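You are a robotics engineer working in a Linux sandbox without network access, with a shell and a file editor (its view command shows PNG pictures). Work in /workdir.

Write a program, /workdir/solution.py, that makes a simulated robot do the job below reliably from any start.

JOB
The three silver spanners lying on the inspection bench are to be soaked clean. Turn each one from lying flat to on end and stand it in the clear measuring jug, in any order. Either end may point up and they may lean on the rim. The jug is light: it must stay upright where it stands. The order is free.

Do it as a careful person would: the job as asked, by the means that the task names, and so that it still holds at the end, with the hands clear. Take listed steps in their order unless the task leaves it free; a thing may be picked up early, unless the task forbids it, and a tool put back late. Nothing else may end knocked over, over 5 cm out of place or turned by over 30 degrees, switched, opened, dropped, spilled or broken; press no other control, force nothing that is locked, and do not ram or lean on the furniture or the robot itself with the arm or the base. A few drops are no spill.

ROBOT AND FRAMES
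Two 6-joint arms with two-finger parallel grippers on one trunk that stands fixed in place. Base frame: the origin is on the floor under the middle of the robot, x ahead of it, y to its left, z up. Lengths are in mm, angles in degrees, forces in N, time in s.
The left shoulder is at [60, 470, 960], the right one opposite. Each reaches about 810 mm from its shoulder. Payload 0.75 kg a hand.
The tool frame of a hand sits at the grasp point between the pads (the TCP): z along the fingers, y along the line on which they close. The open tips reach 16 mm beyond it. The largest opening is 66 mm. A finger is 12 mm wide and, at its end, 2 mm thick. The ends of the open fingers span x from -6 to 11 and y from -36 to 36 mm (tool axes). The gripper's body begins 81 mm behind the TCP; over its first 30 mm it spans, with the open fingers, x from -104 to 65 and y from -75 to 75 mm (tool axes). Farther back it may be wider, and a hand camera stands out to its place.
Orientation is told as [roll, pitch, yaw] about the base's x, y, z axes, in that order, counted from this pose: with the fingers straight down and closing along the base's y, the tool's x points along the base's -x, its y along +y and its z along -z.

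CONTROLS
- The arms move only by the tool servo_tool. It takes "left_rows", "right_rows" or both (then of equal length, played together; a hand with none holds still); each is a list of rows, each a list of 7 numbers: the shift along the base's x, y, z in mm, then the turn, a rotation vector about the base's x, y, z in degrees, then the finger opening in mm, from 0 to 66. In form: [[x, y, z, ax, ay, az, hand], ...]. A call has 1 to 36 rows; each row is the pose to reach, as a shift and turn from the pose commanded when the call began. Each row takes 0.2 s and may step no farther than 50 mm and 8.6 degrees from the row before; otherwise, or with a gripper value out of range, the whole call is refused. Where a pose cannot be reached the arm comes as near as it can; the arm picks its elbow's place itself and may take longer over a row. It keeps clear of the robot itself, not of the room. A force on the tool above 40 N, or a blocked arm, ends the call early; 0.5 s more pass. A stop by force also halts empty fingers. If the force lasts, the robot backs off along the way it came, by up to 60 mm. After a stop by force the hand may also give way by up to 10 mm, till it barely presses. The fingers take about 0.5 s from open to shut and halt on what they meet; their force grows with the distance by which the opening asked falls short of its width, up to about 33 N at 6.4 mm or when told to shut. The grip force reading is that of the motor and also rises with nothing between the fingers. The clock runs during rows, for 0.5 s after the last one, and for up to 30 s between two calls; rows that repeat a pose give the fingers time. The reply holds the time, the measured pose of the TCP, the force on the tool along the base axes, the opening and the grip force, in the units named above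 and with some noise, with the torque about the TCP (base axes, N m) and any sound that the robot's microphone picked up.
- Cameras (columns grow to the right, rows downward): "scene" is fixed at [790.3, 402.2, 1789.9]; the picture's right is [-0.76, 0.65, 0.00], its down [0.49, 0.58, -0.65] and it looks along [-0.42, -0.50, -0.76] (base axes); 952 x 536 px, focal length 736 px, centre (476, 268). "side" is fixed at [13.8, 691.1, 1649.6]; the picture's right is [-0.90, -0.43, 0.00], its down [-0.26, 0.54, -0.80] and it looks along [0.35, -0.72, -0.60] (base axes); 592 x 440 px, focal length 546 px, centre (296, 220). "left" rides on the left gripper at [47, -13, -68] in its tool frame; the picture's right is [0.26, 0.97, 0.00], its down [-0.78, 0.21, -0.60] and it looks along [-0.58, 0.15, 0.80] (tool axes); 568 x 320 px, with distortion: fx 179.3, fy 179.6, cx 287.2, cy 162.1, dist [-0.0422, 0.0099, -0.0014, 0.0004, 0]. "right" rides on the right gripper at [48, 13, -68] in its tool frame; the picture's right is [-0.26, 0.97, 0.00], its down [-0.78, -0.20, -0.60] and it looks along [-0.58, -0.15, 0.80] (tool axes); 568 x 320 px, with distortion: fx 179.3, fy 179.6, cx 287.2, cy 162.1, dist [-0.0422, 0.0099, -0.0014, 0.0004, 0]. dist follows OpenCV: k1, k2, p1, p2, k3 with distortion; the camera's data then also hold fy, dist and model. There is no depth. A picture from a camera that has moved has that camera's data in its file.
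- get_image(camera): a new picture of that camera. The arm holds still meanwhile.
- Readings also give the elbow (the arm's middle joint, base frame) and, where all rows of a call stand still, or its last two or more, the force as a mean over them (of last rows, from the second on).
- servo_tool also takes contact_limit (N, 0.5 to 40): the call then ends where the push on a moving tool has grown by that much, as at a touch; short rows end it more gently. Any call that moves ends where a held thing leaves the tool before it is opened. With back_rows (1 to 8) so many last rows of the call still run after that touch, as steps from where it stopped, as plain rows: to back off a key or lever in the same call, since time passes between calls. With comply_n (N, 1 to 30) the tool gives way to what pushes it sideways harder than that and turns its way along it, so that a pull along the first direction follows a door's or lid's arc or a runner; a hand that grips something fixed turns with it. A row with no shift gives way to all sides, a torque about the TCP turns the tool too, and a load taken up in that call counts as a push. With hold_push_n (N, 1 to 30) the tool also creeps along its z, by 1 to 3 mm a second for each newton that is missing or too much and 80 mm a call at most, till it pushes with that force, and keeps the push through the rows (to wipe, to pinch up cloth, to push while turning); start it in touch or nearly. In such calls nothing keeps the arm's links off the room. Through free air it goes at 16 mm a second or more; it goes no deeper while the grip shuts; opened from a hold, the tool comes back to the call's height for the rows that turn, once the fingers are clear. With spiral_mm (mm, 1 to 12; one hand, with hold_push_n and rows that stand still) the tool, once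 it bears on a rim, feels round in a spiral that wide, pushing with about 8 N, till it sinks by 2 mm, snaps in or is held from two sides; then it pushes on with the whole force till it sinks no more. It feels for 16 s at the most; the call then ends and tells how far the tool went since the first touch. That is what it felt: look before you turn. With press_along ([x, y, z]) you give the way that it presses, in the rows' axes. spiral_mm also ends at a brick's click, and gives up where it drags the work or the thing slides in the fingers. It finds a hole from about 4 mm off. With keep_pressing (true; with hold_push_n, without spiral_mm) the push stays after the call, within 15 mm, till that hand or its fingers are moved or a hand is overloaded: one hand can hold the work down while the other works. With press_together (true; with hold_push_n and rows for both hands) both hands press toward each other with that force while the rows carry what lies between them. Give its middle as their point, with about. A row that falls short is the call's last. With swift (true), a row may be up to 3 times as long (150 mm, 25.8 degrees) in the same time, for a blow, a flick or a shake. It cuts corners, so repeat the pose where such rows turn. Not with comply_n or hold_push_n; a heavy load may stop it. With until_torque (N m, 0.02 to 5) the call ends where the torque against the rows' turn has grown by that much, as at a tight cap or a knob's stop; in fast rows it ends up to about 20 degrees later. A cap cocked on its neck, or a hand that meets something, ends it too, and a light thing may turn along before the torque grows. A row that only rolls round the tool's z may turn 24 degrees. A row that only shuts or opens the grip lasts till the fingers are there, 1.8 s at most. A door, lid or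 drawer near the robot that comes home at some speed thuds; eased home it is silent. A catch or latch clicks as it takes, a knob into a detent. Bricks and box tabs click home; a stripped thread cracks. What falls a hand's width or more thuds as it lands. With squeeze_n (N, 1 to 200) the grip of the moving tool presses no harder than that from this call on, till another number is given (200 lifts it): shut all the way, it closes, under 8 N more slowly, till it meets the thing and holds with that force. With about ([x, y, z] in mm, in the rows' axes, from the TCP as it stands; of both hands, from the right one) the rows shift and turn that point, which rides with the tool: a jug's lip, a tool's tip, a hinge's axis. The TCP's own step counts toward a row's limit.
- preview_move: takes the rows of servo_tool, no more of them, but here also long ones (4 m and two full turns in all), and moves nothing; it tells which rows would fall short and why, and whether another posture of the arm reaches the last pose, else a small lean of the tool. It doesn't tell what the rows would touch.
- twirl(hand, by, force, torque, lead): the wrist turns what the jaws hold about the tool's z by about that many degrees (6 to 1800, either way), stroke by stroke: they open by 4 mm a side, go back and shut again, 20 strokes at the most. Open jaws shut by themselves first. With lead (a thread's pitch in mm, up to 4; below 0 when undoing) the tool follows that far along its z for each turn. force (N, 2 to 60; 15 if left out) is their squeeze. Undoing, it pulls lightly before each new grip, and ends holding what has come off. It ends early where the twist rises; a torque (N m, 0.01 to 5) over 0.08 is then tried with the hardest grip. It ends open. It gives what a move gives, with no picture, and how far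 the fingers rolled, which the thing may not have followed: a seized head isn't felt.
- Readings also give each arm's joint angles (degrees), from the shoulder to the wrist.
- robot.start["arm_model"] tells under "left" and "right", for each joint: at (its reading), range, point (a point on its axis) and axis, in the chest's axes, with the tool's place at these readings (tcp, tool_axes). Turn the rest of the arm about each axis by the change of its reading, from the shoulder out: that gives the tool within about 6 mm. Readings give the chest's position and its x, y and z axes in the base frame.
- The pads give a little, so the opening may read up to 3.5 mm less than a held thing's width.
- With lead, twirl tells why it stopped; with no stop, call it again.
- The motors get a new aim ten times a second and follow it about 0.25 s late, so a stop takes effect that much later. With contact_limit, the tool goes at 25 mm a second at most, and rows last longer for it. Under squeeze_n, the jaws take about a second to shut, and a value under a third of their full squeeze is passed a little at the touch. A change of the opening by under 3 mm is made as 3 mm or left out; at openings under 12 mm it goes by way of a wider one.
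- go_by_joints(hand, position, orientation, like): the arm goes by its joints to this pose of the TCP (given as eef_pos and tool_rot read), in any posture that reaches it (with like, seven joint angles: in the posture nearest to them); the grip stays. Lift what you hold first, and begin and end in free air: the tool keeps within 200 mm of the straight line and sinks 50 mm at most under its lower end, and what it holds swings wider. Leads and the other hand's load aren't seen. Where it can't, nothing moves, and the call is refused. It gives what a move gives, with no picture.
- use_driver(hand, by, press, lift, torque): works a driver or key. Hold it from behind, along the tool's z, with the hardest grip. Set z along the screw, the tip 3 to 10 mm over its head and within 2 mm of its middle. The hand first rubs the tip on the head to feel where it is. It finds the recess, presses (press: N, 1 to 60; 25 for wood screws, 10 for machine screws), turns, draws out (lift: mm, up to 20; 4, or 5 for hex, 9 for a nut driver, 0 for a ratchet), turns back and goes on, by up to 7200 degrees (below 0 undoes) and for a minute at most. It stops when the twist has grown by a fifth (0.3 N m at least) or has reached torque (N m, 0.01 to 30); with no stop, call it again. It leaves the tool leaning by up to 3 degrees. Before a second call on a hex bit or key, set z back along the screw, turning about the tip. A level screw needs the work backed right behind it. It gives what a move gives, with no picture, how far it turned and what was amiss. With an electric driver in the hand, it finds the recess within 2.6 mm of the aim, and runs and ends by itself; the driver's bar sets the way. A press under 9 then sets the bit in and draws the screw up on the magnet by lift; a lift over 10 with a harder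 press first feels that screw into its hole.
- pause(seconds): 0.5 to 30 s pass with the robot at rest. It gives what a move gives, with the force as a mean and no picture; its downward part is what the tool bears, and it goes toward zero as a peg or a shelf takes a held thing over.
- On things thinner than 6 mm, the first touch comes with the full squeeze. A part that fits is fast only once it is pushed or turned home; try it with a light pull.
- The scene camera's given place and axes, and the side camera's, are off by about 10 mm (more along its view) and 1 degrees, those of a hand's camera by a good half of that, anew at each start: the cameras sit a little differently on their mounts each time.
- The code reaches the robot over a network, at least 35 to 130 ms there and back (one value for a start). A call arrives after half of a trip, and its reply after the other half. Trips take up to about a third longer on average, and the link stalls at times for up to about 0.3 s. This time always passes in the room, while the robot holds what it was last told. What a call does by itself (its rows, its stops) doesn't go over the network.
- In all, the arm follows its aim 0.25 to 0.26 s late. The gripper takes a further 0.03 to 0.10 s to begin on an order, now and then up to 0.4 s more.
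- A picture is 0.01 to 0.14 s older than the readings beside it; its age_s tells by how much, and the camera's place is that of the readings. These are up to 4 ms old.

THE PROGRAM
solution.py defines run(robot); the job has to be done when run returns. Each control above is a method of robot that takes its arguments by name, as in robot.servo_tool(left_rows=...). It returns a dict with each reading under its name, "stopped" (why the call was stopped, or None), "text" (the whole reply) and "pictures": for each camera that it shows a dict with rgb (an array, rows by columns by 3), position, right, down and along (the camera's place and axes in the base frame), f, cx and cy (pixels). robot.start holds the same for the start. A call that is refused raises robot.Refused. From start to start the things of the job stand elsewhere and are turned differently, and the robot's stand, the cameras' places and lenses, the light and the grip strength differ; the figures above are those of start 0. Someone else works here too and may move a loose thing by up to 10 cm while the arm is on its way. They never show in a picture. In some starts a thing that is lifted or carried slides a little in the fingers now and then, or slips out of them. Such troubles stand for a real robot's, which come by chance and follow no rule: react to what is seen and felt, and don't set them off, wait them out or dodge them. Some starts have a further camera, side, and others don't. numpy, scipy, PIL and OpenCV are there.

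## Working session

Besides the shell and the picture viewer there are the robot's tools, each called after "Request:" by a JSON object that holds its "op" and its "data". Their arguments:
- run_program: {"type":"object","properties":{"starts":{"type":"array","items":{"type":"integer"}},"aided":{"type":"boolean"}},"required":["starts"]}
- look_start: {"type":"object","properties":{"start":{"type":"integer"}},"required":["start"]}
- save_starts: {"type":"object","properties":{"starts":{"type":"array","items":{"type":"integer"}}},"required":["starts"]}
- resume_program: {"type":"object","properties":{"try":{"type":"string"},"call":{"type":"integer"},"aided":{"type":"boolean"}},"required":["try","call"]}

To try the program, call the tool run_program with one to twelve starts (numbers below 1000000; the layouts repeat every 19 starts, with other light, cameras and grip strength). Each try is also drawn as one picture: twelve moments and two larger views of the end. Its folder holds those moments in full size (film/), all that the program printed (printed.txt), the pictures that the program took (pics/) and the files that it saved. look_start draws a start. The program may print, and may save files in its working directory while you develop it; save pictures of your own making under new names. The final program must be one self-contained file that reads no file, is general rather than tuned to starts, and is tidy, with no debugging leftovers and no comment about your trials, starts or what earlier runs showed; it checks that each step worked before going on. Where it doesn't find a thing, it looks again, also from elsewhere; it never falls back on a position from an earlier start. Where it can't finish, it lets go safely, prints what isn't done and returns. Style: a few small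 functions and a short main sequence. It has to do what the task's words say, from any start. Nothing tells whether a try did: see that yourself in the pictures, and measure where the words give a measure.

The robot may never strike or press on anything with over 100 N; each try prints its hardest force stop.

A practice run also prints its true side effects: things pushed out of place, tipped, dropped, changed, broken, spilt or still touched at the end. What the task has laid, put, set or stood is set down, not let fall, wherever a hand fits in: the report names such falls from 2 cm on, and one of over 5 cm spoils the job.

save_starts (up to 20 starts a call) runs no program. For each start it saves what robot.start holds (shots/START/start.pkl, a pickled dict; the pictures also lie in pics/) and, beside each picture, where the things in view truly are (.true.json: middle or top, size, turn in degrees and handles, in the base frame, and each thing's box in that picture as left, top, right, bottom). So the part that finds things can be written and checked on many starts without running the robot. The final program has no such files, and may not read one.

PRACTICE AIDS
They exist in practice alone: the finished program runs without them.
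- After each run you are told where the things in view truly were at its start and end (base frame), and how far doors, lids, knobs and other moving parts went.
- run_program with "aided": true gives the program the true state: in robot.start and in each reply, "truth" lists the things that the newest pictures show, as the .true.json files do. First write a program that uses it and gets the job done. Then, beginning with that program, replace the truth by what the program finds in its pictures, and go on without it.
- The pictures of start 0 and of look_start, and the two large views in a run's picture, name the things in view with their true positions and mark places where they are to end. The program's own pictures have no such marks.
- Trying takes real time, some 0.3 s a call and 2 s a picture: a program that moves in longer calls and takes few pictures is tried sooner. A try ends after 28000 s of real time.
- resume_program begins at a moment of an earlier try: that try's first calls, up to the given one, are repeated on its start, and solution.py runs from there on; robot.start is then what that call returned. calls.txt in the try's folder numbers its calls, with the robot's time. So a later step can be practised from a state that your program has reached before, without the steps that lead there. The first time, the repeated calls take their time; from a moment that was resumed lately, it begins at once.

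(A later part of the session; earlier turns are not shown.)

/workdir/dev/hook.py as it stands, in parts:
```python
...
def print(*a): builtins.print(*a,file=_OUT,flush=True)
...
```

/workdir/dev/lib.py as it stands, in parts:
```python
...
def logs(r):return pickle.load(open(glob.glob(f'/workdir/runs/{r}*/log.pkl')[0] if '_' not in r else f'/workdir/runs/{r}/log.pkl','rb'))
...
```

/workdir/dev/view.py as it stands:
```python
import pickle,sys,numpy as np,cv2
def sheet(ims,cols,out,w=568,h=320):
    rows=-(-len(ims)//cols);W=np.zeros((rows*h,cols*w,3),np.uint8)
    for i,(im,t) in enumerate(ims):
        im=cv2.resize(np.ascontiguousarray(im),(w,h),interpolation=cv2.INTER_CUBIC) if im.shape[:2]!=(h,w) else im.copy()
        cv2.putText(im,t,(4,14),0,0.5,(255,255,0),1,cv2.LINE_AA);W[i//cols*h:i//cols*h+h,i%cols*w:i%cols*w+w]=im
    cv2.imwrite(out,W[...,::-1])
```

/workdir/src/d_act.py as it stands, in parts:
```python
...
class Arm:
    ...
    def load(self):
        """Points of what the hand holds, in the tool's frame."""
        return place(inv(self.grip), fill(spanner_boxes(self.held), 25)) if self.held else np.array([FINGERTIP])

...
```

```bash
cd /workdir && cat src/d_act.py; cat dev/hook.py dev/ed.py dev/lib.py dev/show.py
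```

```text
# ---------------------------------------------------------------- moving

class Setback(Exception):
    """A step that did not work and is to be tried again."""


class Arm:
    """An arm with its hand camera. Moves count from the measured pose, which takes up the give of the soft joints."""

    def __init__(self, robot, hand, world):
        self.robot, self.hand, self.world = robot, hand, world
        self.jaws, self.held, self.grip, self.origin = OPEN, None, None, None
        self.view = self.empty_view = self.mount = None
        self.mounts, self.sag = [], frame()
        self.read(robot.start)

    def read(self, reply):
        turn = euler("xyz", *reply[self.hand + "_tool_rot"]).as_rotvec(degrees=True)
        self.tool = frame(reply[self.hand + "_eef_pos"]) @ self.sag @ frame(turn=turn) @ frame(turn=vec(y=180))
        self.opening = reply[self.hand + "_opening"]

    def servo(self, rows, **options):
        reply = self.robot.servo_tool(**{self.hand + "_rows": np.asarray(rows, float).tolist()}, **options)
        self.read(reply)
        if self.held and self.opening < 8:
            self.world.lying[self.held], self.held = self.origin, None
            raise Setback("the spanner slipped out")
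        if reply["stopped"]:
            raise Setback(reply["stopped"])

    def play(self, poses):
        start = self.tool
        for i in range(0, len(poses), 36):
            self.servo([[*(spot(pose) - spot(start)), *turn_between(start, pose), self.jaws] for pose in poses[i:i + 36]])
            start = poses[i:i + 36][-1]

    def follow(self, route, step):
        effort = np.cumsum([max(norm(spot(b) - spot(a)) / step, norm(turn_between(a, b)) / 6) for a, b in zip(route, route[1:])])
        self.play(route[1:][np.searchsorted(effort, np.linspace(0, effort[-1], int(effort[-1]) + 2)[1:])])

    def move(self, goal, step=12, within=5):
        """Goes straight to the goal and makes up for what friction leaves."""
        for attempt in range(3):
            shift, turn = spot(goal) - spot(self.tool), turn_between(self.tool, goal)
            if attempt and norm(shift) < within and norm(turn) < 0.7 * within:
                break
            part = np.linspace(0, 1, 200)[:, None]
            self.follow(frame(part * shift) @ about(spot(self.tool), part * turn) @ self.tool, step)

    def load(self):
        """Points of what the hand holds, in the tool's frame."""
        return place(inv(self.grip), fill(spanner_boxes(self.held), 25)) if self.held else np.array([FINGERTIP])

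    def travel(self, goal):
        self.follow(plan_route(self.world, self.hand, self.tool, goal, self.load()), 20 if self.held else 30)
        self.move(goal, within=8)

    def set_jaws(self, opening):
        self.jaws = opening
        self.play([self.tool] * 2)

    def seat(self, goal):
        """Sinks to the goal or a little beyond till borne from below, then takes the push off; tells whether it is borne."""
        for depth in (6, 12, 18, 24, 30):
            self.move(raised(goal, -depth), 4, np.inf)
            short = self.tool[2, 3] - goal[2, 3] + depth
            if short > 4.5:
                self.play([raised(self.tool, short + 1)])
                return True
        return False

    def pinch(self):
        """Shuts the jaws with their tips kept lightly on the bench."""
        self.jaws = 0
        self.servo([[0, 0, 0, 0, 0, 0, jaws] for jaws in [OPEN] * 2 + [0] * 5], hold_push_n=3, press_along=[0, 0, -1])

    def look(self):
        """The hand camera's view past fingers and load, placed by where it has seen the open fingertips."""
        self.view = view = take_view(self.robot, self.hand)
        if not self.held:
            self.empty_view = view
            if len(self.mounts) < 5:
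                self.mounts.append(find_mount(view, self.tool, self.opening))
        self.mount = best_of(self.mounts + [(0.15, inv(self.tool) @ view.pose)])[1]
        view.pose, view.pivot = self.tool @ self.mount, spot(self.tool @ frame(vec(z=10)))
        if self.held:
            score, pose = fit_spanner(view, self.held, self.tool @ inv(self.grip), (6, 1, 2, 1, 6, 1.5))
            if score > 0.14:
                self.grip = inv(pose) @ self.tool
            for box in spanner_boxes(self.held):
                view.hide(self.tool @ inv(self.grip), fill([box], 1000))
        for side in (1, -1):
            view.hide(self.tool, (FINGER_SHADOW + vec(y=self.opening / 2)) * (1, side, 1))
        return view


def take_view(robot, camera):
    return View(robot.get_image(camera=camera)["pictures"][camera])


# ---------------------------------------------------------------- keeping track

def note_spanners(world, view):
    """Tells the lying spanners in view apart, by their lengths and last places; gives their sizes."""
    found = [item for item in find_spanners(view) if not (world.standing and behind_jug(view, world.jug, item[2]))]
    found = [(length, pose) for i, (score, length, pose) in enumerate(found[:3]) if i < 3 - len(world.standing) or score > 0.8]

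    def misfit(sizes):
        scales = np.array([length / LENGTHS[size] for size, (length, _) in zip(sizes, found)])
        moves = [min(norm(spot(pose) - spot(world.lying[size])), 60) if size in world.lying else 200 if size in world.standing else 40
                 for size, (_, pose) in zip(sizes, found)]
        return np.sum(((scales - scales.mean()) / 0.03) ** 2 + np.divide(moves, 30) ** 2) + ((scales.mean() - 1) / 0.06) ** 2

    sizes = min(permutations(LENGTHS, len(found)), key=misfit) if found else ()
    world.lying = {size: old for size, old in world.lying.items() if not any(overlap(old, pose) for _, pose in found)}
    for size, (_, pose) in zip(sizes, found):
        world.lying[size] = pose
        world.standing.pop(size, None)
    return sizes


def behind_jug(view, jug, pose):
    sight = np.linspace(spot(pose), spot(view.pose), 200) - spot(jug)
    return np.any((norm(sight[:, :2], axis=1) < JUG_FOOT) & (sight[:, 2] < JUG_HEIGHT + 20))


def note_jug(world, arm):
    """Finds the jug anew in the hand's view and tells whether it stands upright. Its axis shows how far the hand sags."""
    score, pose = fit_jug(arm.view, world.jug, 14, 2.5)
    if score < 0.25 and (moved := find_jug(arm.view, world.jug[:2, 3] + [[-130], [130]]))[0] > max(0.23, score + 0.03):
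        pose = moved[1]
    score, pose = fit_jug(arm.view, flat(pose, 0), 8, 2.5)
    if score < 0.18 or abs(spot(inv(pose) @ arm.tool)[2] - arm.tool[2, 3] + BENCH) > 20:
        return False
    sag = np.degrees(np.cross(pose[:3, 2], vec(z=1)))
    upright = about(spot(arm.tool), sag)
    arm.sag, arm.tool, arm.view.pose = frame(turn=sag) @ arm.sag, upright @ arm.tool, upright @ arm.view.pose
    world.jug = frame((*spot(upright @ pose)[:2], BENCH))
    return True


def survey(robot, arms, world):
    """Looks the bench over with every camera."""
    fixed = [take_view(robot, camera) for camera in ("scene", "side") if camera in robot.start["pictures"]]
    near = [arm.look() for arm in arms]
    if world.press is None:
        world.press = find_press(fixed)
    for views, least in ((fixed, 0.18), (near, 0.24)):
        score, jug = best_of(map(find_jug, views))
        if score > least:
            world.jug = frame((*spot(jug)[:2], BENCH))
            break
    for i, view in enumerate(fixed + near):
        if i == 0 or len(world.lying) + len(world.standing) < len(LENGTHS):
            note_spanners(world, view)


# ---------------------------------------------------------------- the job

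def park(arm):
    """Folds the arm up over its shoulder, away from the bench's things and out of the cameras' way."""
    postures = grid([340, 400, 460], np.arange(-60, 61, 15), [10, 20], [0], [100], [0])
    outward = np.sign(SHOULDERS[arm.hand][1]) * postures[:, 1]
    arm.travel(cheapest(arm.world, arm.hand, tool_at(arm.hand, postures), abs(outward - 15) / 100 - postures[:, 0] / 200))


def choose(arms, world):
    """Looks at the next spanner from above, with the arm that suits it put first; gives (size, grip, where to lay it first or None)."""
    hand, size, grip, _ = plan_pick(world, [arm.hand for arm in arms])
    arms.sort(key=lambda arm: arm.hand != hand)
    arm, other = arms
    if norm((spot(other.tool) - spot(world.lying[size]))[:2]) < 400:
        park(other)
    arm.travel(plan_look(world, arm, size, grip, high=True))
    arm.look()
    note_jug(world, arm)
    seen = note_spanners(world, arm.view)
    if size not in seen:
        world.lying.pop(size, None)
        raise Setback("the spanner is not where it was")
    for pose in (face_up(world.lying[size]) for size in seen):
        if len(world.places) < 4 and not any(overlap(pose, known) for known in world.places):
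            world.places.append(pose)
    return plan_pick(world, [hand])[1:]


def grasp(arm, world, size, grip):
    """Checks the spanner's place from near, then sets the fingertips on the bench astride its shank and shuts them."""
    world.failures[size] += 1
    arm.travel(plan_look(world, arm, size, grip, high=False))
    score, seen = fit_spanner(arm.look(), size, world.lying[size], (12, 12, 4, 2, 2.5, 4), lying=True)
    if score < max(0.55 - 0.1 * world.failures[size], 0.25) or norm(spot(seen) - spot(world.lying[size])) > 30:
        raise Setback("the spanner has moved")
    spanner = world.lying[size] = flat(seen, 6)
    tool = face_up(spanner) @ grip
    arm.move(raised(tool, 30))
    arm.move(raised(tool, 18), 6, 3)
    arm.seat(tool)
    arm.pinch()
    if not 0.7 * size < arm.opening < 1.2 * size + 1:
        raise Setback("the fingers missed the shank")
    arm.held, arm.grip, arm.origin = size, inv(spanner) @ tool, world.lying.pop(size)
    world.failures[size], world.snags = 0, []


def lay_down(arm, goal):
    """Carries the spanner low to a place on the bench and lets go of it there."""
    size, tool = arm.held, goal @ arm.grip
    if arm.tool[2, 3] < BENCH + 60:
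        arm.move(raised(arm.tool, 18), 8)
        arm.move(raised(tool, 24), 8)
    else:
        arm.travel(lifted(arm.hand, tool, 50))
    arm.seat(tool)
    arm.held, arm.world.lying[size] = None, goal
    arm.set_jaws(OPEN)
    arm.move(lifted(arm.hand, arm.tool, 60), within=25)


def line_up(arm, world):
    """Turns the held spanner on end beside the jug, looks at both, and brings it over the mouth; gives the way in."""
    if arm.tool[2, 3] < BENCH + 60:
        arm.move(lifted(arm.hand, arm.tool, 130), within=30)
    arm.look()
    way = plan_stand(world, arm.hand, arm.held, arm.grip)[1]
    arm.travel(plan_jug_look(world, arm, way[-2] @ arm.grip))
    before = spot(world.jug)
    arm.look()
    if not note_jug(world, arm):
        raise Setback("the jug is not in sight")
    if norm(spot(world.jug) - before) > 45:
        raise Setback("the jug has moved")
    way = plan_stand(world, arm.hand, arm.held, arm.grip, arm.tool)[1]
    arm.travel(world.jug @ way[0] @ arm.grip)
    arm.look()
    return way


def stand(arm, world, way):
    """Lowers the spanner till it is felt on the jug's floor, lets it lean on the rim and draws the hand out."""
    *descent, floor, _ = (world.jug @ pose @ arm.grip for pose in way)
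    for tool in descent:
        arm.move(tool, 10, 5)
        if arm.tool[2, 3] > tool[2, 3] + 8:
            break
    if arm.tool[2, 3] > descent[-1][2, 3] + 8 or not arm.seat(floor) or arm.tool[2, 3] > floor[2, 3] + 16 + 4 * len(world.snags):
        world.snags.append(spot(world.jug @ way[-2])[:2])
        raise Setback("the spanner did not reach the jug's floor")
    world.standing[arm.held], arm.held = way[-1], None
    arm.set_jaws(arm.opening + 14)
    arm.move(raised(arm.tool, 20) @ frame(vec(z=-20)), 6, 8)
    arm.move(raised(arm.tool, 30) @ frame(vec(z=-90)), within=25)
    arm.set_jaws(OPEN)
    arm.look()


def back_off(arm):
    """Rises clear of whatever went wrong. Fingers that are shut on nothing open only once they are off the bench."""
    if arm.held:
        lowest = place(arm.tool, arm.load())[:, 2].min()
        if arm.tool[2, 3] - lowest > 80 and lowest < BENCH + JUG_HEIGHT + 30:
            arm.move(lifted(arm.hand, arm.tool, BENCH + JUG_HEIGHT + 30 - lowest), within=10)
        return
    if arm.opening > 3:
        arm.set_jaws(OPEN)
    if arm.tool[2, 3] < BENCH + 200:
        arm.move(lifted(arm.hand, arm.tool, 60), within=30)
    arm.set_jaws(OPEN)


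def next_step(robot, arms, world):
    if arms[0].held:
        stand(arms[0], world, line_up(arms[0], world))
    elif world.lying and world.jug is not None:
        size, grip, goal = choose(arms, world)
        grasp(arms[0], world, size, grip)
        if goal is not None:
            lay_down(arms[0], goal @ grip @ inv(arms[0].grip))
    else:
        survey(robot, arms, world)


def run(robot):
    world = World()
    arms = sorted((Arm(robot, hand, world) for hand in SHOULDERS), key=lambda arm: abs(arm.tool[1, 3]))
    for _ in range(16):
        try:
            next_step(robot, arms, world)
        except Setback as setback:
            print("Trying again:", setback)
            back_off(arms[0])
        if len(world.standing) == len(LENGTHS):
            break
    park(arms[0])
    survey(robot, arms, world)

# ---- dev hooks
import pickle,builtins,time as _time,sys as _sys,traceback as _tb
np.set_printoptions(precision=1,suppress=True,linewidth=220)
_OUT=open('out.txt','w');_LOG=[];_T={};_S={'n':0,'t':0}
def print(*a): builtins.print(*a,file=_OUT,flush=True)
_N={13:'thirteen',17:'seventeen',19:'nineteen'}
def _who():
    f=_sys._getframe(2);o=[]
    while f and f.f_code.co_name not in('run',):
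        if f.f_code.co_name not in('play','follow','w','<dictcomp>'):o.append(f.f_code.co_name)
        f=f.f_back
    return '/'.join(o[::-1][-2:])
def _truth(r):
    t=r.get('truth')
    if not t:return ''
    t=t['things'] if isinstance(t,dict) else t;o=''
    for x in t:
        k=x['name'].replace('oil ','oil').split()[0];old=_T.get(k);_T[k]=x
        if 'tilt' in x and k!='steel' and old and (norm(np.subtract(old['centre'],x['centre']))>1.2 or abs(old['tilt']-x['tilt'])>1):o+=f" [{k[:5]} {np.int32(x['centre'])} y{x['yaw']:.0f} t{x['tilt']} z{x['foot_top_z'][0]-860:.0f}]"
    return o
class _Proxy:
    def __init__(s,r):s.r=r;s.start=r.start;s.Refused=r.Refused;_truth(r.start)
    def servo_tool(s,**k):
        r=s.r.servo_tool(**k);h='left' if 'left_rows' in k else 'right';_S['n']+=1;rows=k[h+'_rows']
        print(f"  #{_S['n']} {r['t']:.0f}s {_who()} {h[0]} n{len(rows)} d{np.int32(np.round(rows[-1]))} p{np.int32(np.round(r[h+'_eef_pos']))} F{np.int32(r[h+'_ft_force'])} o{r[h+'_opening']}",r['stopped'] or '',_truth(r))
        return r
    def get_image(s,camera):
        r=s.r.get_image(camera=camera);_S['n']+=1;print(f"  #{_S['n']} pic {camera}",_truth(r));return r
def _wrap(name,after,owner=None):
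    f=getattr(owner,name) if owner else globals()[name]
    def w(*a,**k):
        t=_time.process_time();r=f(*a,**k);m=after(r,*a,**k)
        if m:print(f'{name}: {m} ({_time.process_time()-t:.1f}s)')
        return r
    setattr(owner,name,w) if owner else globals().__setitem__(name,w)
def _look(v,arm,picture=None):
    import copy
    v.id=len(_LOG);_LOG.append(dict(pic=v.lens,pose=v.pose,tool=arm.tool,hand=arm.hand,open=arm.opening,held=arm.held,grip=arm.grip,truth=dict(_T),world=copy.deepcopy(arm.world.__dict__),who=_who(),n=_S['n']))
    if arm.held:print(f"note_grip: v{v.id} {_S['fs'][0]:.2f} {_g(inv(_S['fs'][1])@arm.tool)} true {spot(arm.grip@inv(arm.tool)@frame(_T[_N[arm.held]]['centre'])) if _T else ''}")
    return f"view {v.id} {arm.hand} q{posture(arm.hand,arm.tool).round()}"+(f" mount {arm.mounts[-1][0]:.2f} {spot(arm.mounts[-1][1])}" if v.id<6 and arm.mounts else '')
_wrap('look',_look,Arm)
def _tj():
    J=_T.get('measuring');return np.array(J['centre'])-15*heading(J['yaw'])-vec(z=72) if J else 0
_wrap('note_jug',lambda r,w,v,*a:f"{r} {spot(w.jug)-_tj()} score {_S['fj'][0]:.2f} z {_S['fj'][1][2,3]-860:.0f} sag {np.degrees(v.sag[:2,2])}")
_wrap('fit_jug',lambda r,*a:_S.__setitem__('fj',r))
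_wrap('fit_spanner',lambda r,v,n,P,*a,**k:_S.__setitem__('fs',r) or k and f"{r[0]:.2f} shift {spot(inv(face_up(P))@r[1])} turn {turn_between(P,r[1])} err {spot(r[1])-(_T[_N[n]]['centre'] if _N[n] in _T else 0)}")
_wrap('find_spanners',lambda r,*a:_S.__setitem__('found',r))
_wrap('note_spanners',lambda r,w,v,*a:' '.join(f"{s:.2f}/{l:.0f}" for s,l,_ in _S['found'])+' -> '+' '.join(f"{n}:{spot(w.lying[n])-(_T[_N[n]]['centre'] if _N[n] in _T else 0)} y{bearing(w.lying[n][:3,0]):.0f}{'F' if w.lying[n][2,2]<0 else ''}" for n in r))
def _g(G):return f"tip{place(G,np.array([FINGERTIP]))[0]} lean{np.degrees(np.arcsin(G[2,0]*np.sign(G[2,2]))):.0f} az{bearing(G[:3,0]):.0f} side{np.degrees(G[2,1]):.0f}"
_wrap('plan_pick',lambda r,*a:r and f"{r[0]} {r[1]} {_g(r[2])} {'' if r[3] is None else 'drag to '+str(spot(r[3]))}")
def _ps(r,W,h,n,G,*a):
    c,way=r;P=frame(spot(W.jug))@way[-2];fan=bearing(spot(W.jug)-SHOULDERS[h]);up=P[:3,0]*np.sign(P[2,0]);foot=frame(turn=vec(z=-fan))[:3,:3]@(spot(way[-2])-up*LENGTHS[n]/2)
    return a and f"{c:.1f} foot{foot[:2].round()} lean{np.degrees(np.arccos(up[2])):.0f} az{bearing(up)-fan:.0f} tool{bearing((P@G)[:3,2])-fan:.0f} q{posture(h,P@G).round()} entry{posture(h,frame(spot(W.jug))@way[0]@G).round()} centre {spot(way[-2])+_tj()}"
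_wrap('plan_stand',_ps)
_run=run
def run(robot):
    try:_run(_Proxy(robot))
    except Exception:print(_tb.format_exc());builtins.print('CRASH')
    finally:pickle.dump(_LOG,open('log.pkl','wb'))
def sub(f,*pairs):
    import glob
    f=glob.glob(f'/workdir/src/{f}_*.py')[0] if len(f)==1 else f;s=open(f).read()
    for a,b in zip(pairs[::2],pairs[1::2]):
        assert s.count(a)==1,(s.count(a),a);s=s.replace(a,b)
    open(f,'w').write(s)
def func(f,name,new):
    import glob,re
    f=glob.glob(f'/workdir/src/{f}_*.py')[0];s=open(f).read()
    m=re.search(rf'^( *)def {name}\(',s,re.M);ind=m.group(1)
    e=re.search(r'\n+(?= {0,%d}\S)|\n*\Z'%len(ind),s[m.end():])
    open(f,'w').write(s[:m.start()]+new.strip('\n')+s[m.end()+e.start():] if new else s[:m.start()]+s[m.end()+e.end():])
import sys,time,pickle,glob;sys.path.insert(0,'/workdir/dev')
from view import sheet
exec(''.join(open(f).read() for f in sorted(glob.glob('/workdir/src/*.py'))))
np.set_printoptions(precision=1,suppress=True,linewidth=200);cv2.setNumThreads(1)
N={13:'thirteen',17:'seventeen',19:'nineteen'}
def logs(r):return pickle.load(open(glob.glob(f'/workdir/runs/{r}*/log.pkl')[0] if '_' not in r else f'/workdir/runs/{r}/log.pkl','rb'))
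def mk(e):
    V=View(e['pic']);V.pose=e['pose'];W=World();W.__dict__.update(e['world']);return V,W
def tj(e):
    J=e['truth']['measuring'];return frame(np.array(J['centre'])-15*heading(J['yaw'])-vec(z=72),vec(z=J['yaw']))
def draw(im,V,pose,parts,col,k=1):
    u,v=V.project(pose,np.concatenate(parts)[:,0])
    for a,b in zip(u,v):
        if abs(a)<2000 and abs(b)<2000:cv2.circle(im,(int((a+.5)*k*8-4),int((b+.5)*k*8-4)),5,col,-1,cv2.LINE_AA,3)
def big(V,k):return cv2.resize(V.rgb,None,fx=k,fy=k,interpolation=cv2.INTER_CUBIC)
def djug(im,V,J,col,k=1):draw(im,V,J,jug_outline(spot(inv(J)@V.pose)),col,k)
from lib import *
ids=[(logs(r),i) for r,I in zip(sys.argv[1].split("+"),sys.argv[2].split("+")) for i in eval(I+",")];k=float(sys.argv[3]) if len(sys.argv)>3 else 1;ims=[]
for L,i in ids:
    e=L[i];V,_=mk(e);im=big(V,k);n=L[min(i+1,len(L)-1)];W=mk(n)[1]
    if len(sys.argv)<5:
        if W.jug is not None:djug(im,V,W.jug,(255,0,0),k)
        for s,P in W.lying.items():draw(im,V,P,spanner_outline(s),(0,0,255),k)
        for s,P in W.standing.items():
            if s!=e['held']:draw(im,V,frame(spot(W.jug))@P,spanner_outline(s),(255,0,255),k)
        if e['held']:draw(im,V,e['tool']@inv(n['grip']),spanner_outline(e['held']),(255,255,0),k)
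    ims.append((im,f"{i} {e['who']}"))
sheet(ims,2 if k>1 else 3,'/tmp/s.png',int(568*k),int(320*k))
```

```bash
cd /workdir && sed -i "s/('play','follow','w','<dictcomp>')/('play','follow','w','<dictcomp>','servo','move')/" dev/hook.py && ls runs/017* | head -40; cat runs/017_start2/out.txt | sed -E 's/ \([0-9.]+s\)//; s/ +/ /g; s/\[ /[/g' | grep -v 'move/servo' | cut -c1-200 | head -120
```

```text
runs/017_start0:
calls.txt
film
film.png
log.pkl
out.txt
pics
printed.txt
solution.py

runs/017_start2:
calls.txt
film
film.png
log.pkl
out.txt
pics
printed.txt
solution.py

runs/017_start4:
calls.txt
film
film.png
log.pkl
out.txt
pics
printed.txt
solution.py
 #1 pic scene 
 #2 pic side 
 #3 pic right 
look: view 0 right q[499. 6. 30. -0. 116. 6.] mount 0.53 [37.7 10.3 -56.2]
 #4 pic left 
look: view 1 left q[494. 0. 29. -0. 116. 0.] mount 0.21 [44.8 -13. -61.9]
note_spanners: 1.11/201 1.11/168 0.92/212 -> 17:[39.1 -6.3 1. ] y-134 13:[38.2 -11.3 2. ] y-135 19:[38.8 -4.6 1. ] y-134
plan_pick: right 13 tip[29.8 0. -6. ] lean28 az0 side0 
 #5 10s travel/servo r n11 d[-17 209 -47 6 -9 65 42] p[286 -240 1150] F[0 0 7] o42.0 
 #7 pic right 
look: view 2 right q[483. 43. 37. 4. 96. -21.] mount 0.46 [36.7 10.1 -55.2]
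note_jug: True [-0.7 2.4 0. ] score 0.34 z 11 sag [3.1 -1.6]
note_spanners: 1.10/200 0.82/172 0.80/205 -> 17:[1. 1.5 1. ] y-136 13:[-0.8 -0.9 2. ] y-136 19:[-3.1 -0.6 1. ] y-135
plan_pick: right 13 tip[29.8 0. -6. ] lean28 az0 side0 
 #8 16s travel/servo r n8 d[-12 61 -225 6 -9 -21 42] p[276 -175 922] F[0 0 6] o42.0 
 #10 pic right 
look: view 3 right q[334. 56. 64. -7. 41. 17.] mount 0.24 [40.3 13.8 -52.8]
fit_spanner: 0.73 shift [-1.9 -7.8 3.8] turn [0.6 -0.5 4. ] err [-4.9 6. 5.8]
 #16 24s seat/servo r n1 d[0 0 10 0 0 0 42] p[304 -140 879] F[0 -2 1] o41.5 
 #17 27s pinch/servo r n7 d[0 0 0 0 0 0 0] p[304 -138 879] F[0 -1 6] o14.2 [thirt [334 -120 864] y-134 t1 z-2]
 #19 pic right 
note_grip: v4 0.22 tip[37.4 -0.5 -1.8] lean26 az0 side-0 true [8. 9.3 -1.7]
look: view 4 right q[323. 56. 57. -14. 22. 20.] mount 0.24 [40.3 13.8 -52.8]
 #20 37s travel/servo r n31 d[-28 -237 201 76 99 -127 0] p[273 -376 1206] F[-5 4 -11] o14.2 [thirt [272 -370 1172] y43 t72 z227]
 #22 pic right 
note_grip: v5 0.21 tip[39.6 -0.6 -0.8] lean26 az1 side-0 true [13.2 -1. -2.4]
look: view 5 right q[399. -11. 21. 40. 90. 126.] mount 0.24 [40.3 13.8 -52.8]
note_jug: True [-5.8 -6.1 0. ] score 0.29 z -17 sag [0.1 -3. ]
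plan_stand: 4.3 foot[-10. 5.] lean20 az24 tool34 q[379. 10. 63. 48. 42. 108.] entry[399. -2. 43. 60. 57. 105.] centre [475.9 -288.3 946.4]
 #23 42s travel/servo r n10 d[163 45 -24 11 -13 0 0] p[437 -336 1163] F[-10 -1 -7] o14.2 [thirt [450 -326 1134] y-143 t93 z187]
 #25 pic right 
note_grip: v6 0.22 tip[38.3 -1.1 0.8] lean25 az1 side-1 true [12.3 -5.5 1.1]
look: view 6 right q[398. -1. 43. 60. 56. 105.]
 #33 54s seat/servo r n1 d[0 0 10 0 0 0 0] p[470 -297 978] F[-5 0 2] o13.9 [thirt [472 -298 946] y45 t68 z3]
 #34 56s set_jaws/servo r n2 d[0 0 0 0 0 0 28] p[469 -297 977] F[-4 0 2] o28.1 [measu [476 -325 932] y-40 t0 z0] [thirt [464 -308 939] y49 t56 z3]
 #38 63s set_jaws/servo r n2 d[0 0 0 0 0 0 42] p[431 -362 1109] F[4 1 -7] o42.0 
 #39 pic right 
look: view 7 right q[411. -2. 45. 42. 66. 116.]
plan_pick: right 17 tip[34.3 0. -6. ] lean28 az0 side0 
 #40 71s travel/servo r n32 d[-119 118 37 38 70 -150 42] p[309 -247 1158] F[-9 -8 -11] o42.0 
 #42 pic right 
look: view 8 right q[494. 39. 38. 4. 97. -24.]
note_jug: True [-1. 3.3 0. ] score 0.29 z 6 sag [3.3 -1.7]
note_spanners: 1.14/216 1.11/200 0.68/218 -> 19:[-3.1 1. 1. ] y-135 17:[-1.5 1. 1. ] y-136
plan_pick: right 17 tip[34.3 0. -6. ] lean28 az0 side0 
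 #43 76s travel/servo r n8 d[-16 8 -231 9 -9 -20 42] p[294 -237 913] F[10 9 -1] o42.0 
 #45 pic right 
look: view 9 right q[301. 45. 61. -1. 39. 2.]
fit_spanner: 0.86 shift [-1.2 -8.3 2.4] turn [1.5 -1. 3.8] err [-6.3 7.9 3.4]
 #51 85s seat/servo r n1 d[0 0 10 0 0 0 42] p[342 -184 879] F[-2 -3 1] o41.5 
 #52 87s pinch/servo r n7 d[0 0 0 0 0 0 0] p[339 -182 878] F[-8 -4 12] o19.1 [seven [373 -161 865] y-136 t1 z-2]
 #54 pic right 
note_grip: v10 0.14 tip[43.3 -1.1 -6.8] lean25 az-0 side0 true [1.1 9.8 -16.2]
look: view 10 right q[312. 45. 57. 3. 20. -4.]
 #55 97s travel/servo r n27 d[-5 -279 85 -101 -23 97 0] p[334 -459 1083] F[-7 -2 -10] o19.1 [seven [341 -463 1031] y19 t83 z69]
 #57 pic right 
note_grip: v11 0.06 tip[36.4 -0.1 -6.4] lean35 az-1 side-0 true [-7.1 -0. -19.5]
look: view 11 right q[301. 20. 32. -33. 57. -139.]
note_jug: False [-1. 3.3 0. ] score 0.14 z -7 sag [3.3 -1.7]
Trying again: the jug is not in sight
 #59 pic right 
note_grip: v12 0.05 tip[35.4 0.1 -5.4] lean26 az-1 side1 true [-8.6 -2.4 -19.8]
look: view 12 right q[321. 28. 22. -48. 57. -127.]
 #60 103s travel/servo r n5 d[-3 2 -95 1 19 1 0] p[332 -463 1086] F[0 0 3] o19.1 [seven [347 -472 1034] y114 t93 z72]
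 #62 pic right 
note_grip: v13 0.07 tip[36.8 0.6 -5.8] lean37 az-0 side-0 true [-7.7 0.2 -19.6]
look: view 13 right q[295. 21. 32. -33. 57. -138.]
note_jug: False [-1. 3.3 0. ] score 0.18 z -3 sag [3.3 -1.7]
Trying again: the jug is not in sight
 #65 pic right 
note_grip: v14 0.11 tip[35.9 -0.3 -2. ] lean43 az0 side-0 true [-8.8 -3. -20.1]
look: view 14 right q[318. 28. 21. -49. 56. -126.]
 #66 110s travel/servo r n6 d[0 1 -102 -1 22 0 0] p[332 -464 1084] F[-1 1 3] o19.1 [seven [346 -473 1033] y113 t93 z71]
 #68 pic right 
note_grip: v15 0.06 tip[38.3 0.1 -5.5] lean35 az-1 side-0 true [-7.1 0.2 -19.9]
look: view 15 right q[297. 20. 31. -33. 57. -139.]
note_jug: False [-1. 3.3 0. ] score 0.18 z -4 sag [3.3 -1.7]
Trying again: the jug is not in sight
 #71 pic right 
note_grip: v16 0.12 tip[35. -0.3 -2.6] lean43 az1 side-0 true [-7.9 -2.3 -19.8]
look: view 16 right q[320. 29. 21. -49. 56. -126.]
 #72 118s travel/servo r n6 d[1 0 -104 -1 22 0 0] p[332 -464 1084] F[-2 0 3] o19.1 [seven [346 -472 1032] y109 t93 z70]
 #74 pic right 
note_grip: v17 0.06 tip[34.9 1.4 -7.7] lean37 az0 side-1 true [-7.2 -0.2 -19.7]
look: view 17 right q[296. 21. 31. -33. 57. -138.]
note_jug: False [-1. 3.3 0. ] score 0.18 z -2 sag [3.3 -1.7]
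Trying again: the jug is not in sight
 #77 pic right 
note_grip: v18 0.09 tip[38.8 2.3 -4.6] lean45 az3 side-1 true [-8.7 -2.5 -19.1]
look: view 18 right q[320. 29. 21. -49. 57. -126.]
 #78 125s travel/servo r n6 d[1 1 -104 0 21 0 0] p[332 -464 1084] F[-2 2 4] o19.1 [seven [347 -472 1032] y113 t93 z70]
 #80 pic right 
note_grip: v19 0.06 tip[36.9 0.5 -5.6] lean37 az-0 side-0 true [-7.8 -0.6 -19.8]
look: view 19 right q[297. 21. 31. -33. 57. -138.]
note_jug: False [-1. 3.3 0. ] score 0.17 z -3 sag [3.3 -1.7]
Trying again: the jug is not in sight
 #83 pic right 
note_grip: v20 0.11 tip[34.8 -0.3 -2.6] lean44 az0 side0 true [-7.8 -2.5 -20.3]
look: view 20 right q[322. 29. 21. -49. 56. -126.]
 #84 132s travel/servo r n6 d[0 -1 -104 -1 21 0 0] p[331 -465 1084] F[-1 0 3] o19.1 [seven [346 -473 1032] y113 t93 z70]
 #86 pic right 
note_grip: v21 0.06 tip[35.3 1.2 -6.7] lean38 az-0 side-0 true [-7.5 0.2 -19.2]
look: view 21 right q[297. 21. 32. -33. 57. -138.]
note_jug: True [-6.6 7.5 0. ] score 0.18 z -2 sag [1.9 -3. ]
plan_stand: 4.4 foot[-18. -17.] lean19 az-13 tool-37 q[383. 32. 61. -46. 45. -115.] entry[404. 42. 40. -54. 56. -113.] centre [482.5 -338.3 959.2]
 #87 138s travel/servo r n14 d[95 142 106 2 -18 6 0] p[429 -323 1167] F[-7 -9 -8] o19.1 [seven [456 -336 1119] y163 t107 z160]
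 #89 pic right 
note_grip: v22 0.15 tip[34.6 0.3 -2.5] lean43 az-0 side1 true [-10.4 -7.4 -3.6]
look: view 22 right q[405. 42. 41. -55. 57. -113.]
 #96 150s seat/servo r n1 d[0 0 7 0 0 0 0] p[480 -326 1003] F[-10 -6 -4] o19.1 [measu [470 -331 932] y-39 t0 z0]
 #97 151s set_jaws/servo r n2 d[0 0 0 0 0 0 33] p[479 -326 1004] F[-3 -1 0] o33.1 [seven [472 -333 952] y-1 t57 z4]
 #101 158s set_jaws/servo r n2 d[0 0 0 0 0 0 42] p[433 -302 1154] F[9 6 4] o42.0 
 #102 pic right 
look: view 23 right q[506. 36. 43. -25. 87. -139.]
plan_pick: right 19 tip[41. 0. -6.] lean32 az-20 side-6 drag to [376. -161.5 866. ]
 #103 164s travel/servo r n22 d[-59 59 -8 36 3 -124 42] p[369 -246 1158] F[-15 -9 -14] o42.0 
 #106 pic right 
look: view 24 right q[547. 36. 45. -0. 109. -9.]
note_jug: True [-1.4 6. 0. ] score 0.20 z -1 sag [3.3 -2.5]
note_spanners: 1.16/214 0.64/196 -> 19:[-1.9 5.4 1. ] y-136
```

```bash
cd /workdir && export OMP_NUM_THREADS=1 OPENBLAS_NUM_THREADS=1; sed -E 's/ \([0-9.]+s\)//; s/ +/ /g; s/\[ /[/g' runs/017_start2/out.txt | grep -v 'move/servo' | cut -c1-170 | tail -n +121; cd dev; python3 show.py 017_start2 4,5,6,10,11,14,22,23,24 1
```

```text
plan_pick: right 19 tip[41. 0. -6.] lean44 az-24 side0 drag to [387.7 -173. 866. ]
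 #107 172s travel/servo r n12 d[-46 -41 -225 22 -23 0 42] p[317 -291 932] F[-9 -5 0] o42.0 
 #109 pic right 
look: view 25 right q[266. 31. 60. 15. 28. -25.]
fit_spanner: 0.89 shift [4.2 -6.5 3.3] turn [1.2 -1.1 3.9] err [-9.5 7.2 4.3]
 #114 179s seat/servo r n1 d[0 0 11 0 0 0 42] p[372 -231 879] F[2 6 -1] o42.6 
 #115 182s pinch/servo r n7 d[0 0 0 0 0 0 0] p[373 -230 880] F[2 1 5] o23.5 [ninet [432 -221 865] y-155 t1 z-2]
 #122 191s seat/servo r n1 d[0 0 14 0 0 0 0] p[352 -203 882] F[1 2 0] o22.3 [ninet [409 -201 865] y-162 t1 z-2]
 #123 192s set_jaws/servo r n2 d[0 0 0 0 0 0 42] p[352 -204 881] F[2 3 2] o42.3 
plan_pick: right 19 tip[36.7 0. -6. ] lean28 az0 side0 
 #125 199s travel/servo r n15 d[-28 -53 215 -29 29 43 42] p[324 -254 1149] F[-3 -1 -8] o42.3 
 #127 pic right 
look: view 26 right q[494. 36. 38. 5. 97. -27.]
note_jug: True [0.6 -0.1 0. ] score 0.23 z -2 sag [2.4 -0.7]
note_spanners: 1.13/213 -> 19:[3.4 -3.4 1. ] y-163
plan_pick: right 19 tip[36.7 0. -6. ] lean28 az0 side0 
 #128 205s travel/servo r n9 d[-13 22 -232 8 -7 -47 42] p[310 -238 926] F[0 0 6] o42.3 
 #130 pic right 
look: view 27 right q[318. 49. 63. -16. 43. 42.]
fit_spanner: 0.88 shift [1.2 -14.3 -2.4] turn [-0.2 0.4 3.1] err [-2. 9.9 -1.4]
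 #136 214s seat/servo r n1 d[0 0 11 0 0 0 42] p[368 -206 880] F[-2 -4 2] o42.6 
 #137 216s pinch/servo r n7 d[0 0 0 0 0 0 0] p[370 -209 880] F[0 -1 12] o21.5 [ninet [411 -204 865] y-160 t1 z-2]
 #139 pic right 
note_grip: v28 0.13 tip[45.5 -1. -8.6] lean53 az1 side-0 true [8.6 11.1 -30.3]
look: view 28 right q[323. 48. 57. -32. 27. 53.]
 #140 226s travel/servo r n31 d[-43 18 171 -113 -35 132 0] p[322 -186 1171] F[-5 -11 -12] o21.5 [ninet [339 -186 1119] y179 t97 z151]
 #143 pic right 
note_grip: v29 0.25 tip[35.8 2.7 -4.4] lean62 az5 side-1 true [-7. -2.6 -5.2]
look: view 29 right q[458. 63. 40. -34. 75. -126.]
note_jug: False [0.6 -0.1 0. ] score 0.00 z 0 sag [2.4 -0.7]
Trying again: the jug is not in sight
 #145 pic right 
note_grip: v30 0.41 tip[42.8 0.8 -4.3] lean62 az3 side-1 true [0.4 -3.7 -5.2]
look: view 30 right q[465. 64. 38. -35. 75. -126.]
 #146 233s travel/servo r n13 d[47 -136 8 -11 35 -11 0] p[367 -330 1206] F[-12 -7 -16] o21.5 [ninet [365 -334 1153] y19 t74 z186]
 #148 pic right 
note_grip: v31 0.50 tip[49.1 0.4 -4.4] lean62 az4 side-1 true [10. 1.8 -8.9]
look: view 31 right q[540. 31. 37. -11. 111. -156.]
note_jug: True [9.7 -0.6 0. ] score 0.32 z -2 sag [-0.1 -2.1]
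plan_stand: 5.3 foot[-31. -7.] lean21 az-14 tool-62 q[513. 21. 59. -8. 84. -154.] entry[532. 28. 38. -16. 90. -150.] centre [470. -334.9 964.7]
 #149 238s travel/servo r n11 d[69 -3 11 3 -18 -6 0] p[439 -327 1201] F[-6 -3 -4] o21.5 [ninet [452 -329 1148] y70 t89 z179]
 #151 pic right 
note_grip: v32 0.48 tip[53.1 -0.9 -4.3] lean62 az3 side-1 true [12.5 -1.4 -6.3]
look: view 32 right q[532. 29. 38. -16. 90. -150.]
 #161 251s seat/servo r n1 d[0 0 8 0 0 0 0] p[497 -334 1030] F[-16 -6 -4] o21.5 
 #162 252s set_jaws/servo r n2 d[0 0 0 0 0 0 36] p[496 -334 1029] F[-11 -2 -1] o35.4 [ninet [482 -335 980] y5 t56 z26] [seven [472 -330 951] y2 t56 z3] [thirt [470 -321 9
 #165 258s set_jaws/servo r n2 d[0 0 0 0 0 0 42] p[486 -323 1180] F[-7 -4 -2] o42.3 
 #166 pic right 
look: view 33 right q[603. 23. 46. -10. 123. -159.]
 #167 266s travel/servo r n36 d[-226 -199 0 -33 14 166 42] p[255 -521 1180] F[-7 4 -10] o42.3 
 #168 267s travel/servo r n1 d[16 -5 24 -1 -3 -1 42] p[271 -526 1204] F[-6 1 -9] o42.3 
 #170 pic scene 
 #171 pic side 
 #172 pic right 
look: view 34 right q[463. -16. 20. 1. 100. -1.]
 #173 pic left 
look: view 35 left q[494. 0. 29. -0. 116. 0.]
note_spanners: -> 
```

View /tmp/s.png

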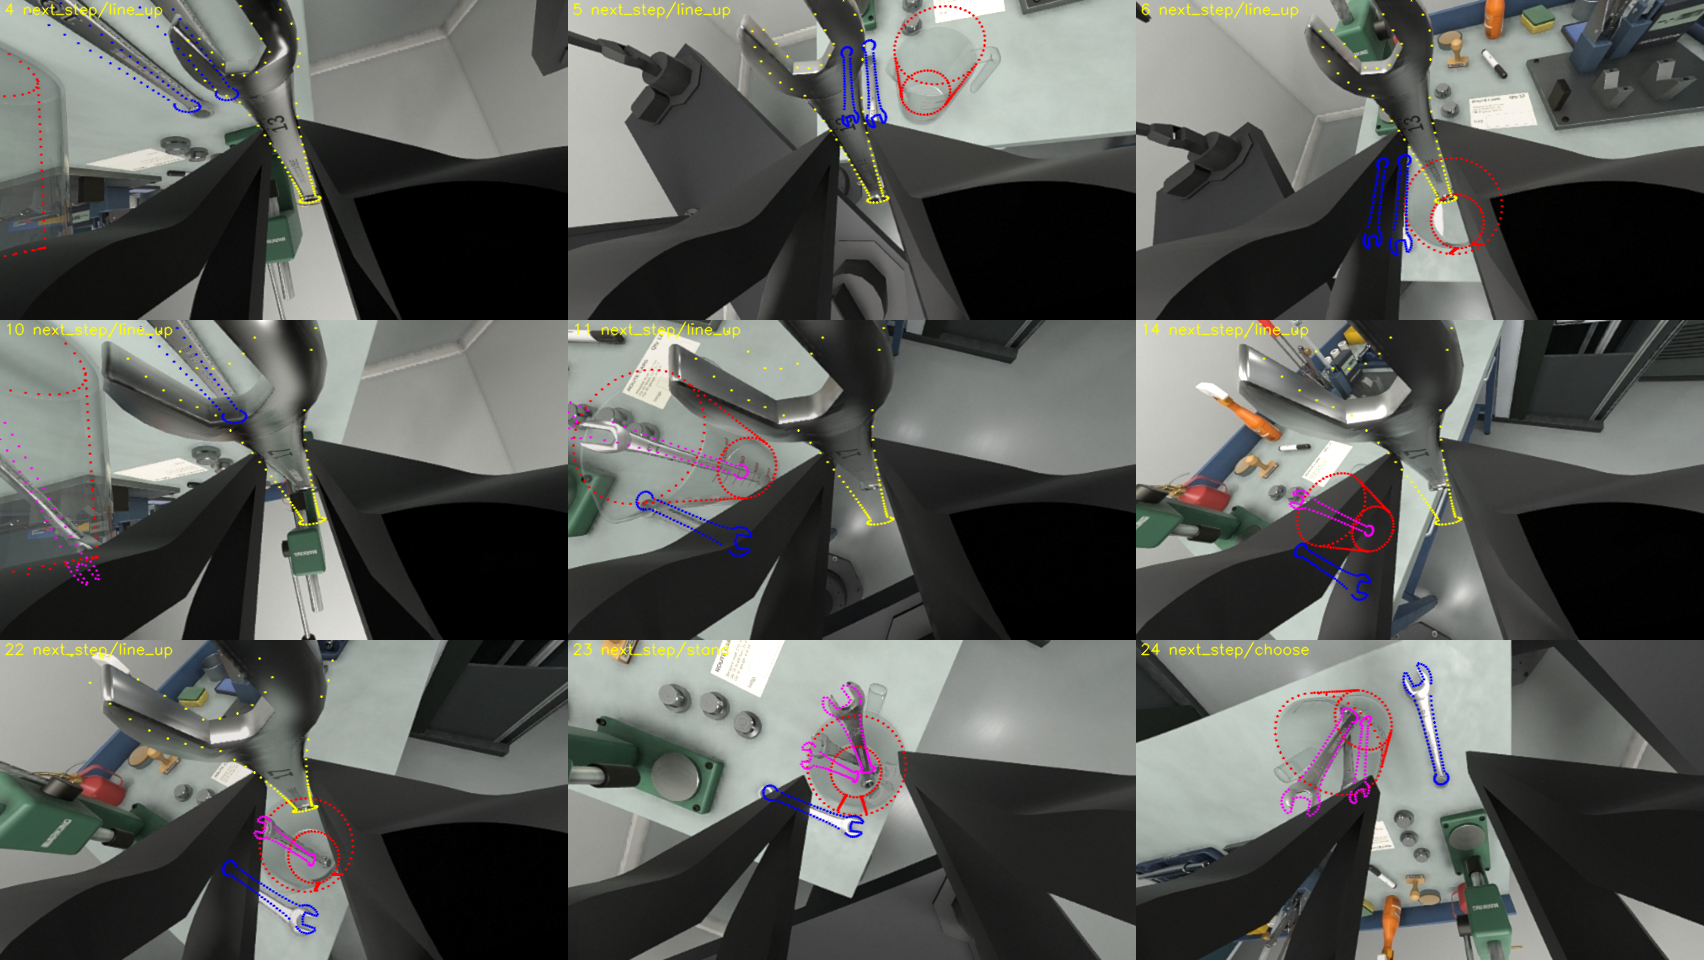

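```bash
cd /workdir/dev && export OMP_NUM_THREADS=1 OPENBLAS_NUM_THREADS=1; python3 show.py 017_start2 27,28,29,31,32,33 1; python3 - <<'E'
from lib import *
L=logs('017_start2');print(L[11]['truth']['seventeen']);print(L[0]['truth']['seventeen']);print(L[0]['truth']['nineteen']);print(L[0]['truth']['thirteen'])
import glob
for f in sorted(glob.glob('/workdir/runs/*/log.pkl')):
    try:
        L=pickle.load(open(f,'rb'));print(f[14:-8],len(L),sum(1 for e in L if isinstance(e,dict) and e.get('held')),end='; ')
    except Exception as x:print(f,x)
E
```

```text
{'name': 'seventeen millimetre spanner', 'centre': [349.0, -475.0, 1017.0], 'size': [202.0, 39.0, 11.0], 'yaw': 75.0, 'tilt': 90, 'foot_top_z': [914.0, 1119.0], 'handles': [[349.0, -476.0, 1018.0]]}
{'name': 'seventeen millimetre spanner', 'centre': [375.0, -163.0, 865.0], 'size': [202.0, 39.0, 11.0], 'yaw': -135.0, 'tilt': 1, 'foot_top_z': [858.0, 871.0], 'handles': [[373.0, -163.0, 865.0]]}
{'name': 'nineteen millimetre spanner', 'centre': [417.0, -205.0, 865.0], 'size': [216.0, 43.0, 12.0], 'yaw': -135.0, 'tilt': 1, 'foot_top_z': [858.0, 872.0], 'handles': [[416.0, -205.0, 865.0]]}
{'name': 'thirteen millimetre spanner', 'centre': [332.0, -120.0, 864.0], 'size': [175.0, 30.0, 9.0], 'yaw': -135.0, 'tilt': 1, 'foot_top_z': [858.0, 869.0], 'handles': [[331.0, -120.0, 864.0]]}
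004_start0 80 0; 005_start0 53 0; 006_start0 2 0; 006_start3 2 0; 006_start9 2 0; 007_start1 105 0; 007_start12 98 0; 007_start9 83 0; 008_start1 2 0; 008_start11 2 0; 008_start12 2 0; 008_start9 2 0; 009_start9 2 0; 010_start12 8 0; 010_start9 8 0; 011_start12 14 0; 011_start9 10 0; 012_start9 2 0; 013_start9 24 20; 014_start9 36 12; 015_start7 30 6; 015_start9 27 9; 016_start0 34 4; 016_start4 38 9; 016_start7 25 9; 017_start0 30 11; 017_start2 36 21; 017_start4 32 9; 
```

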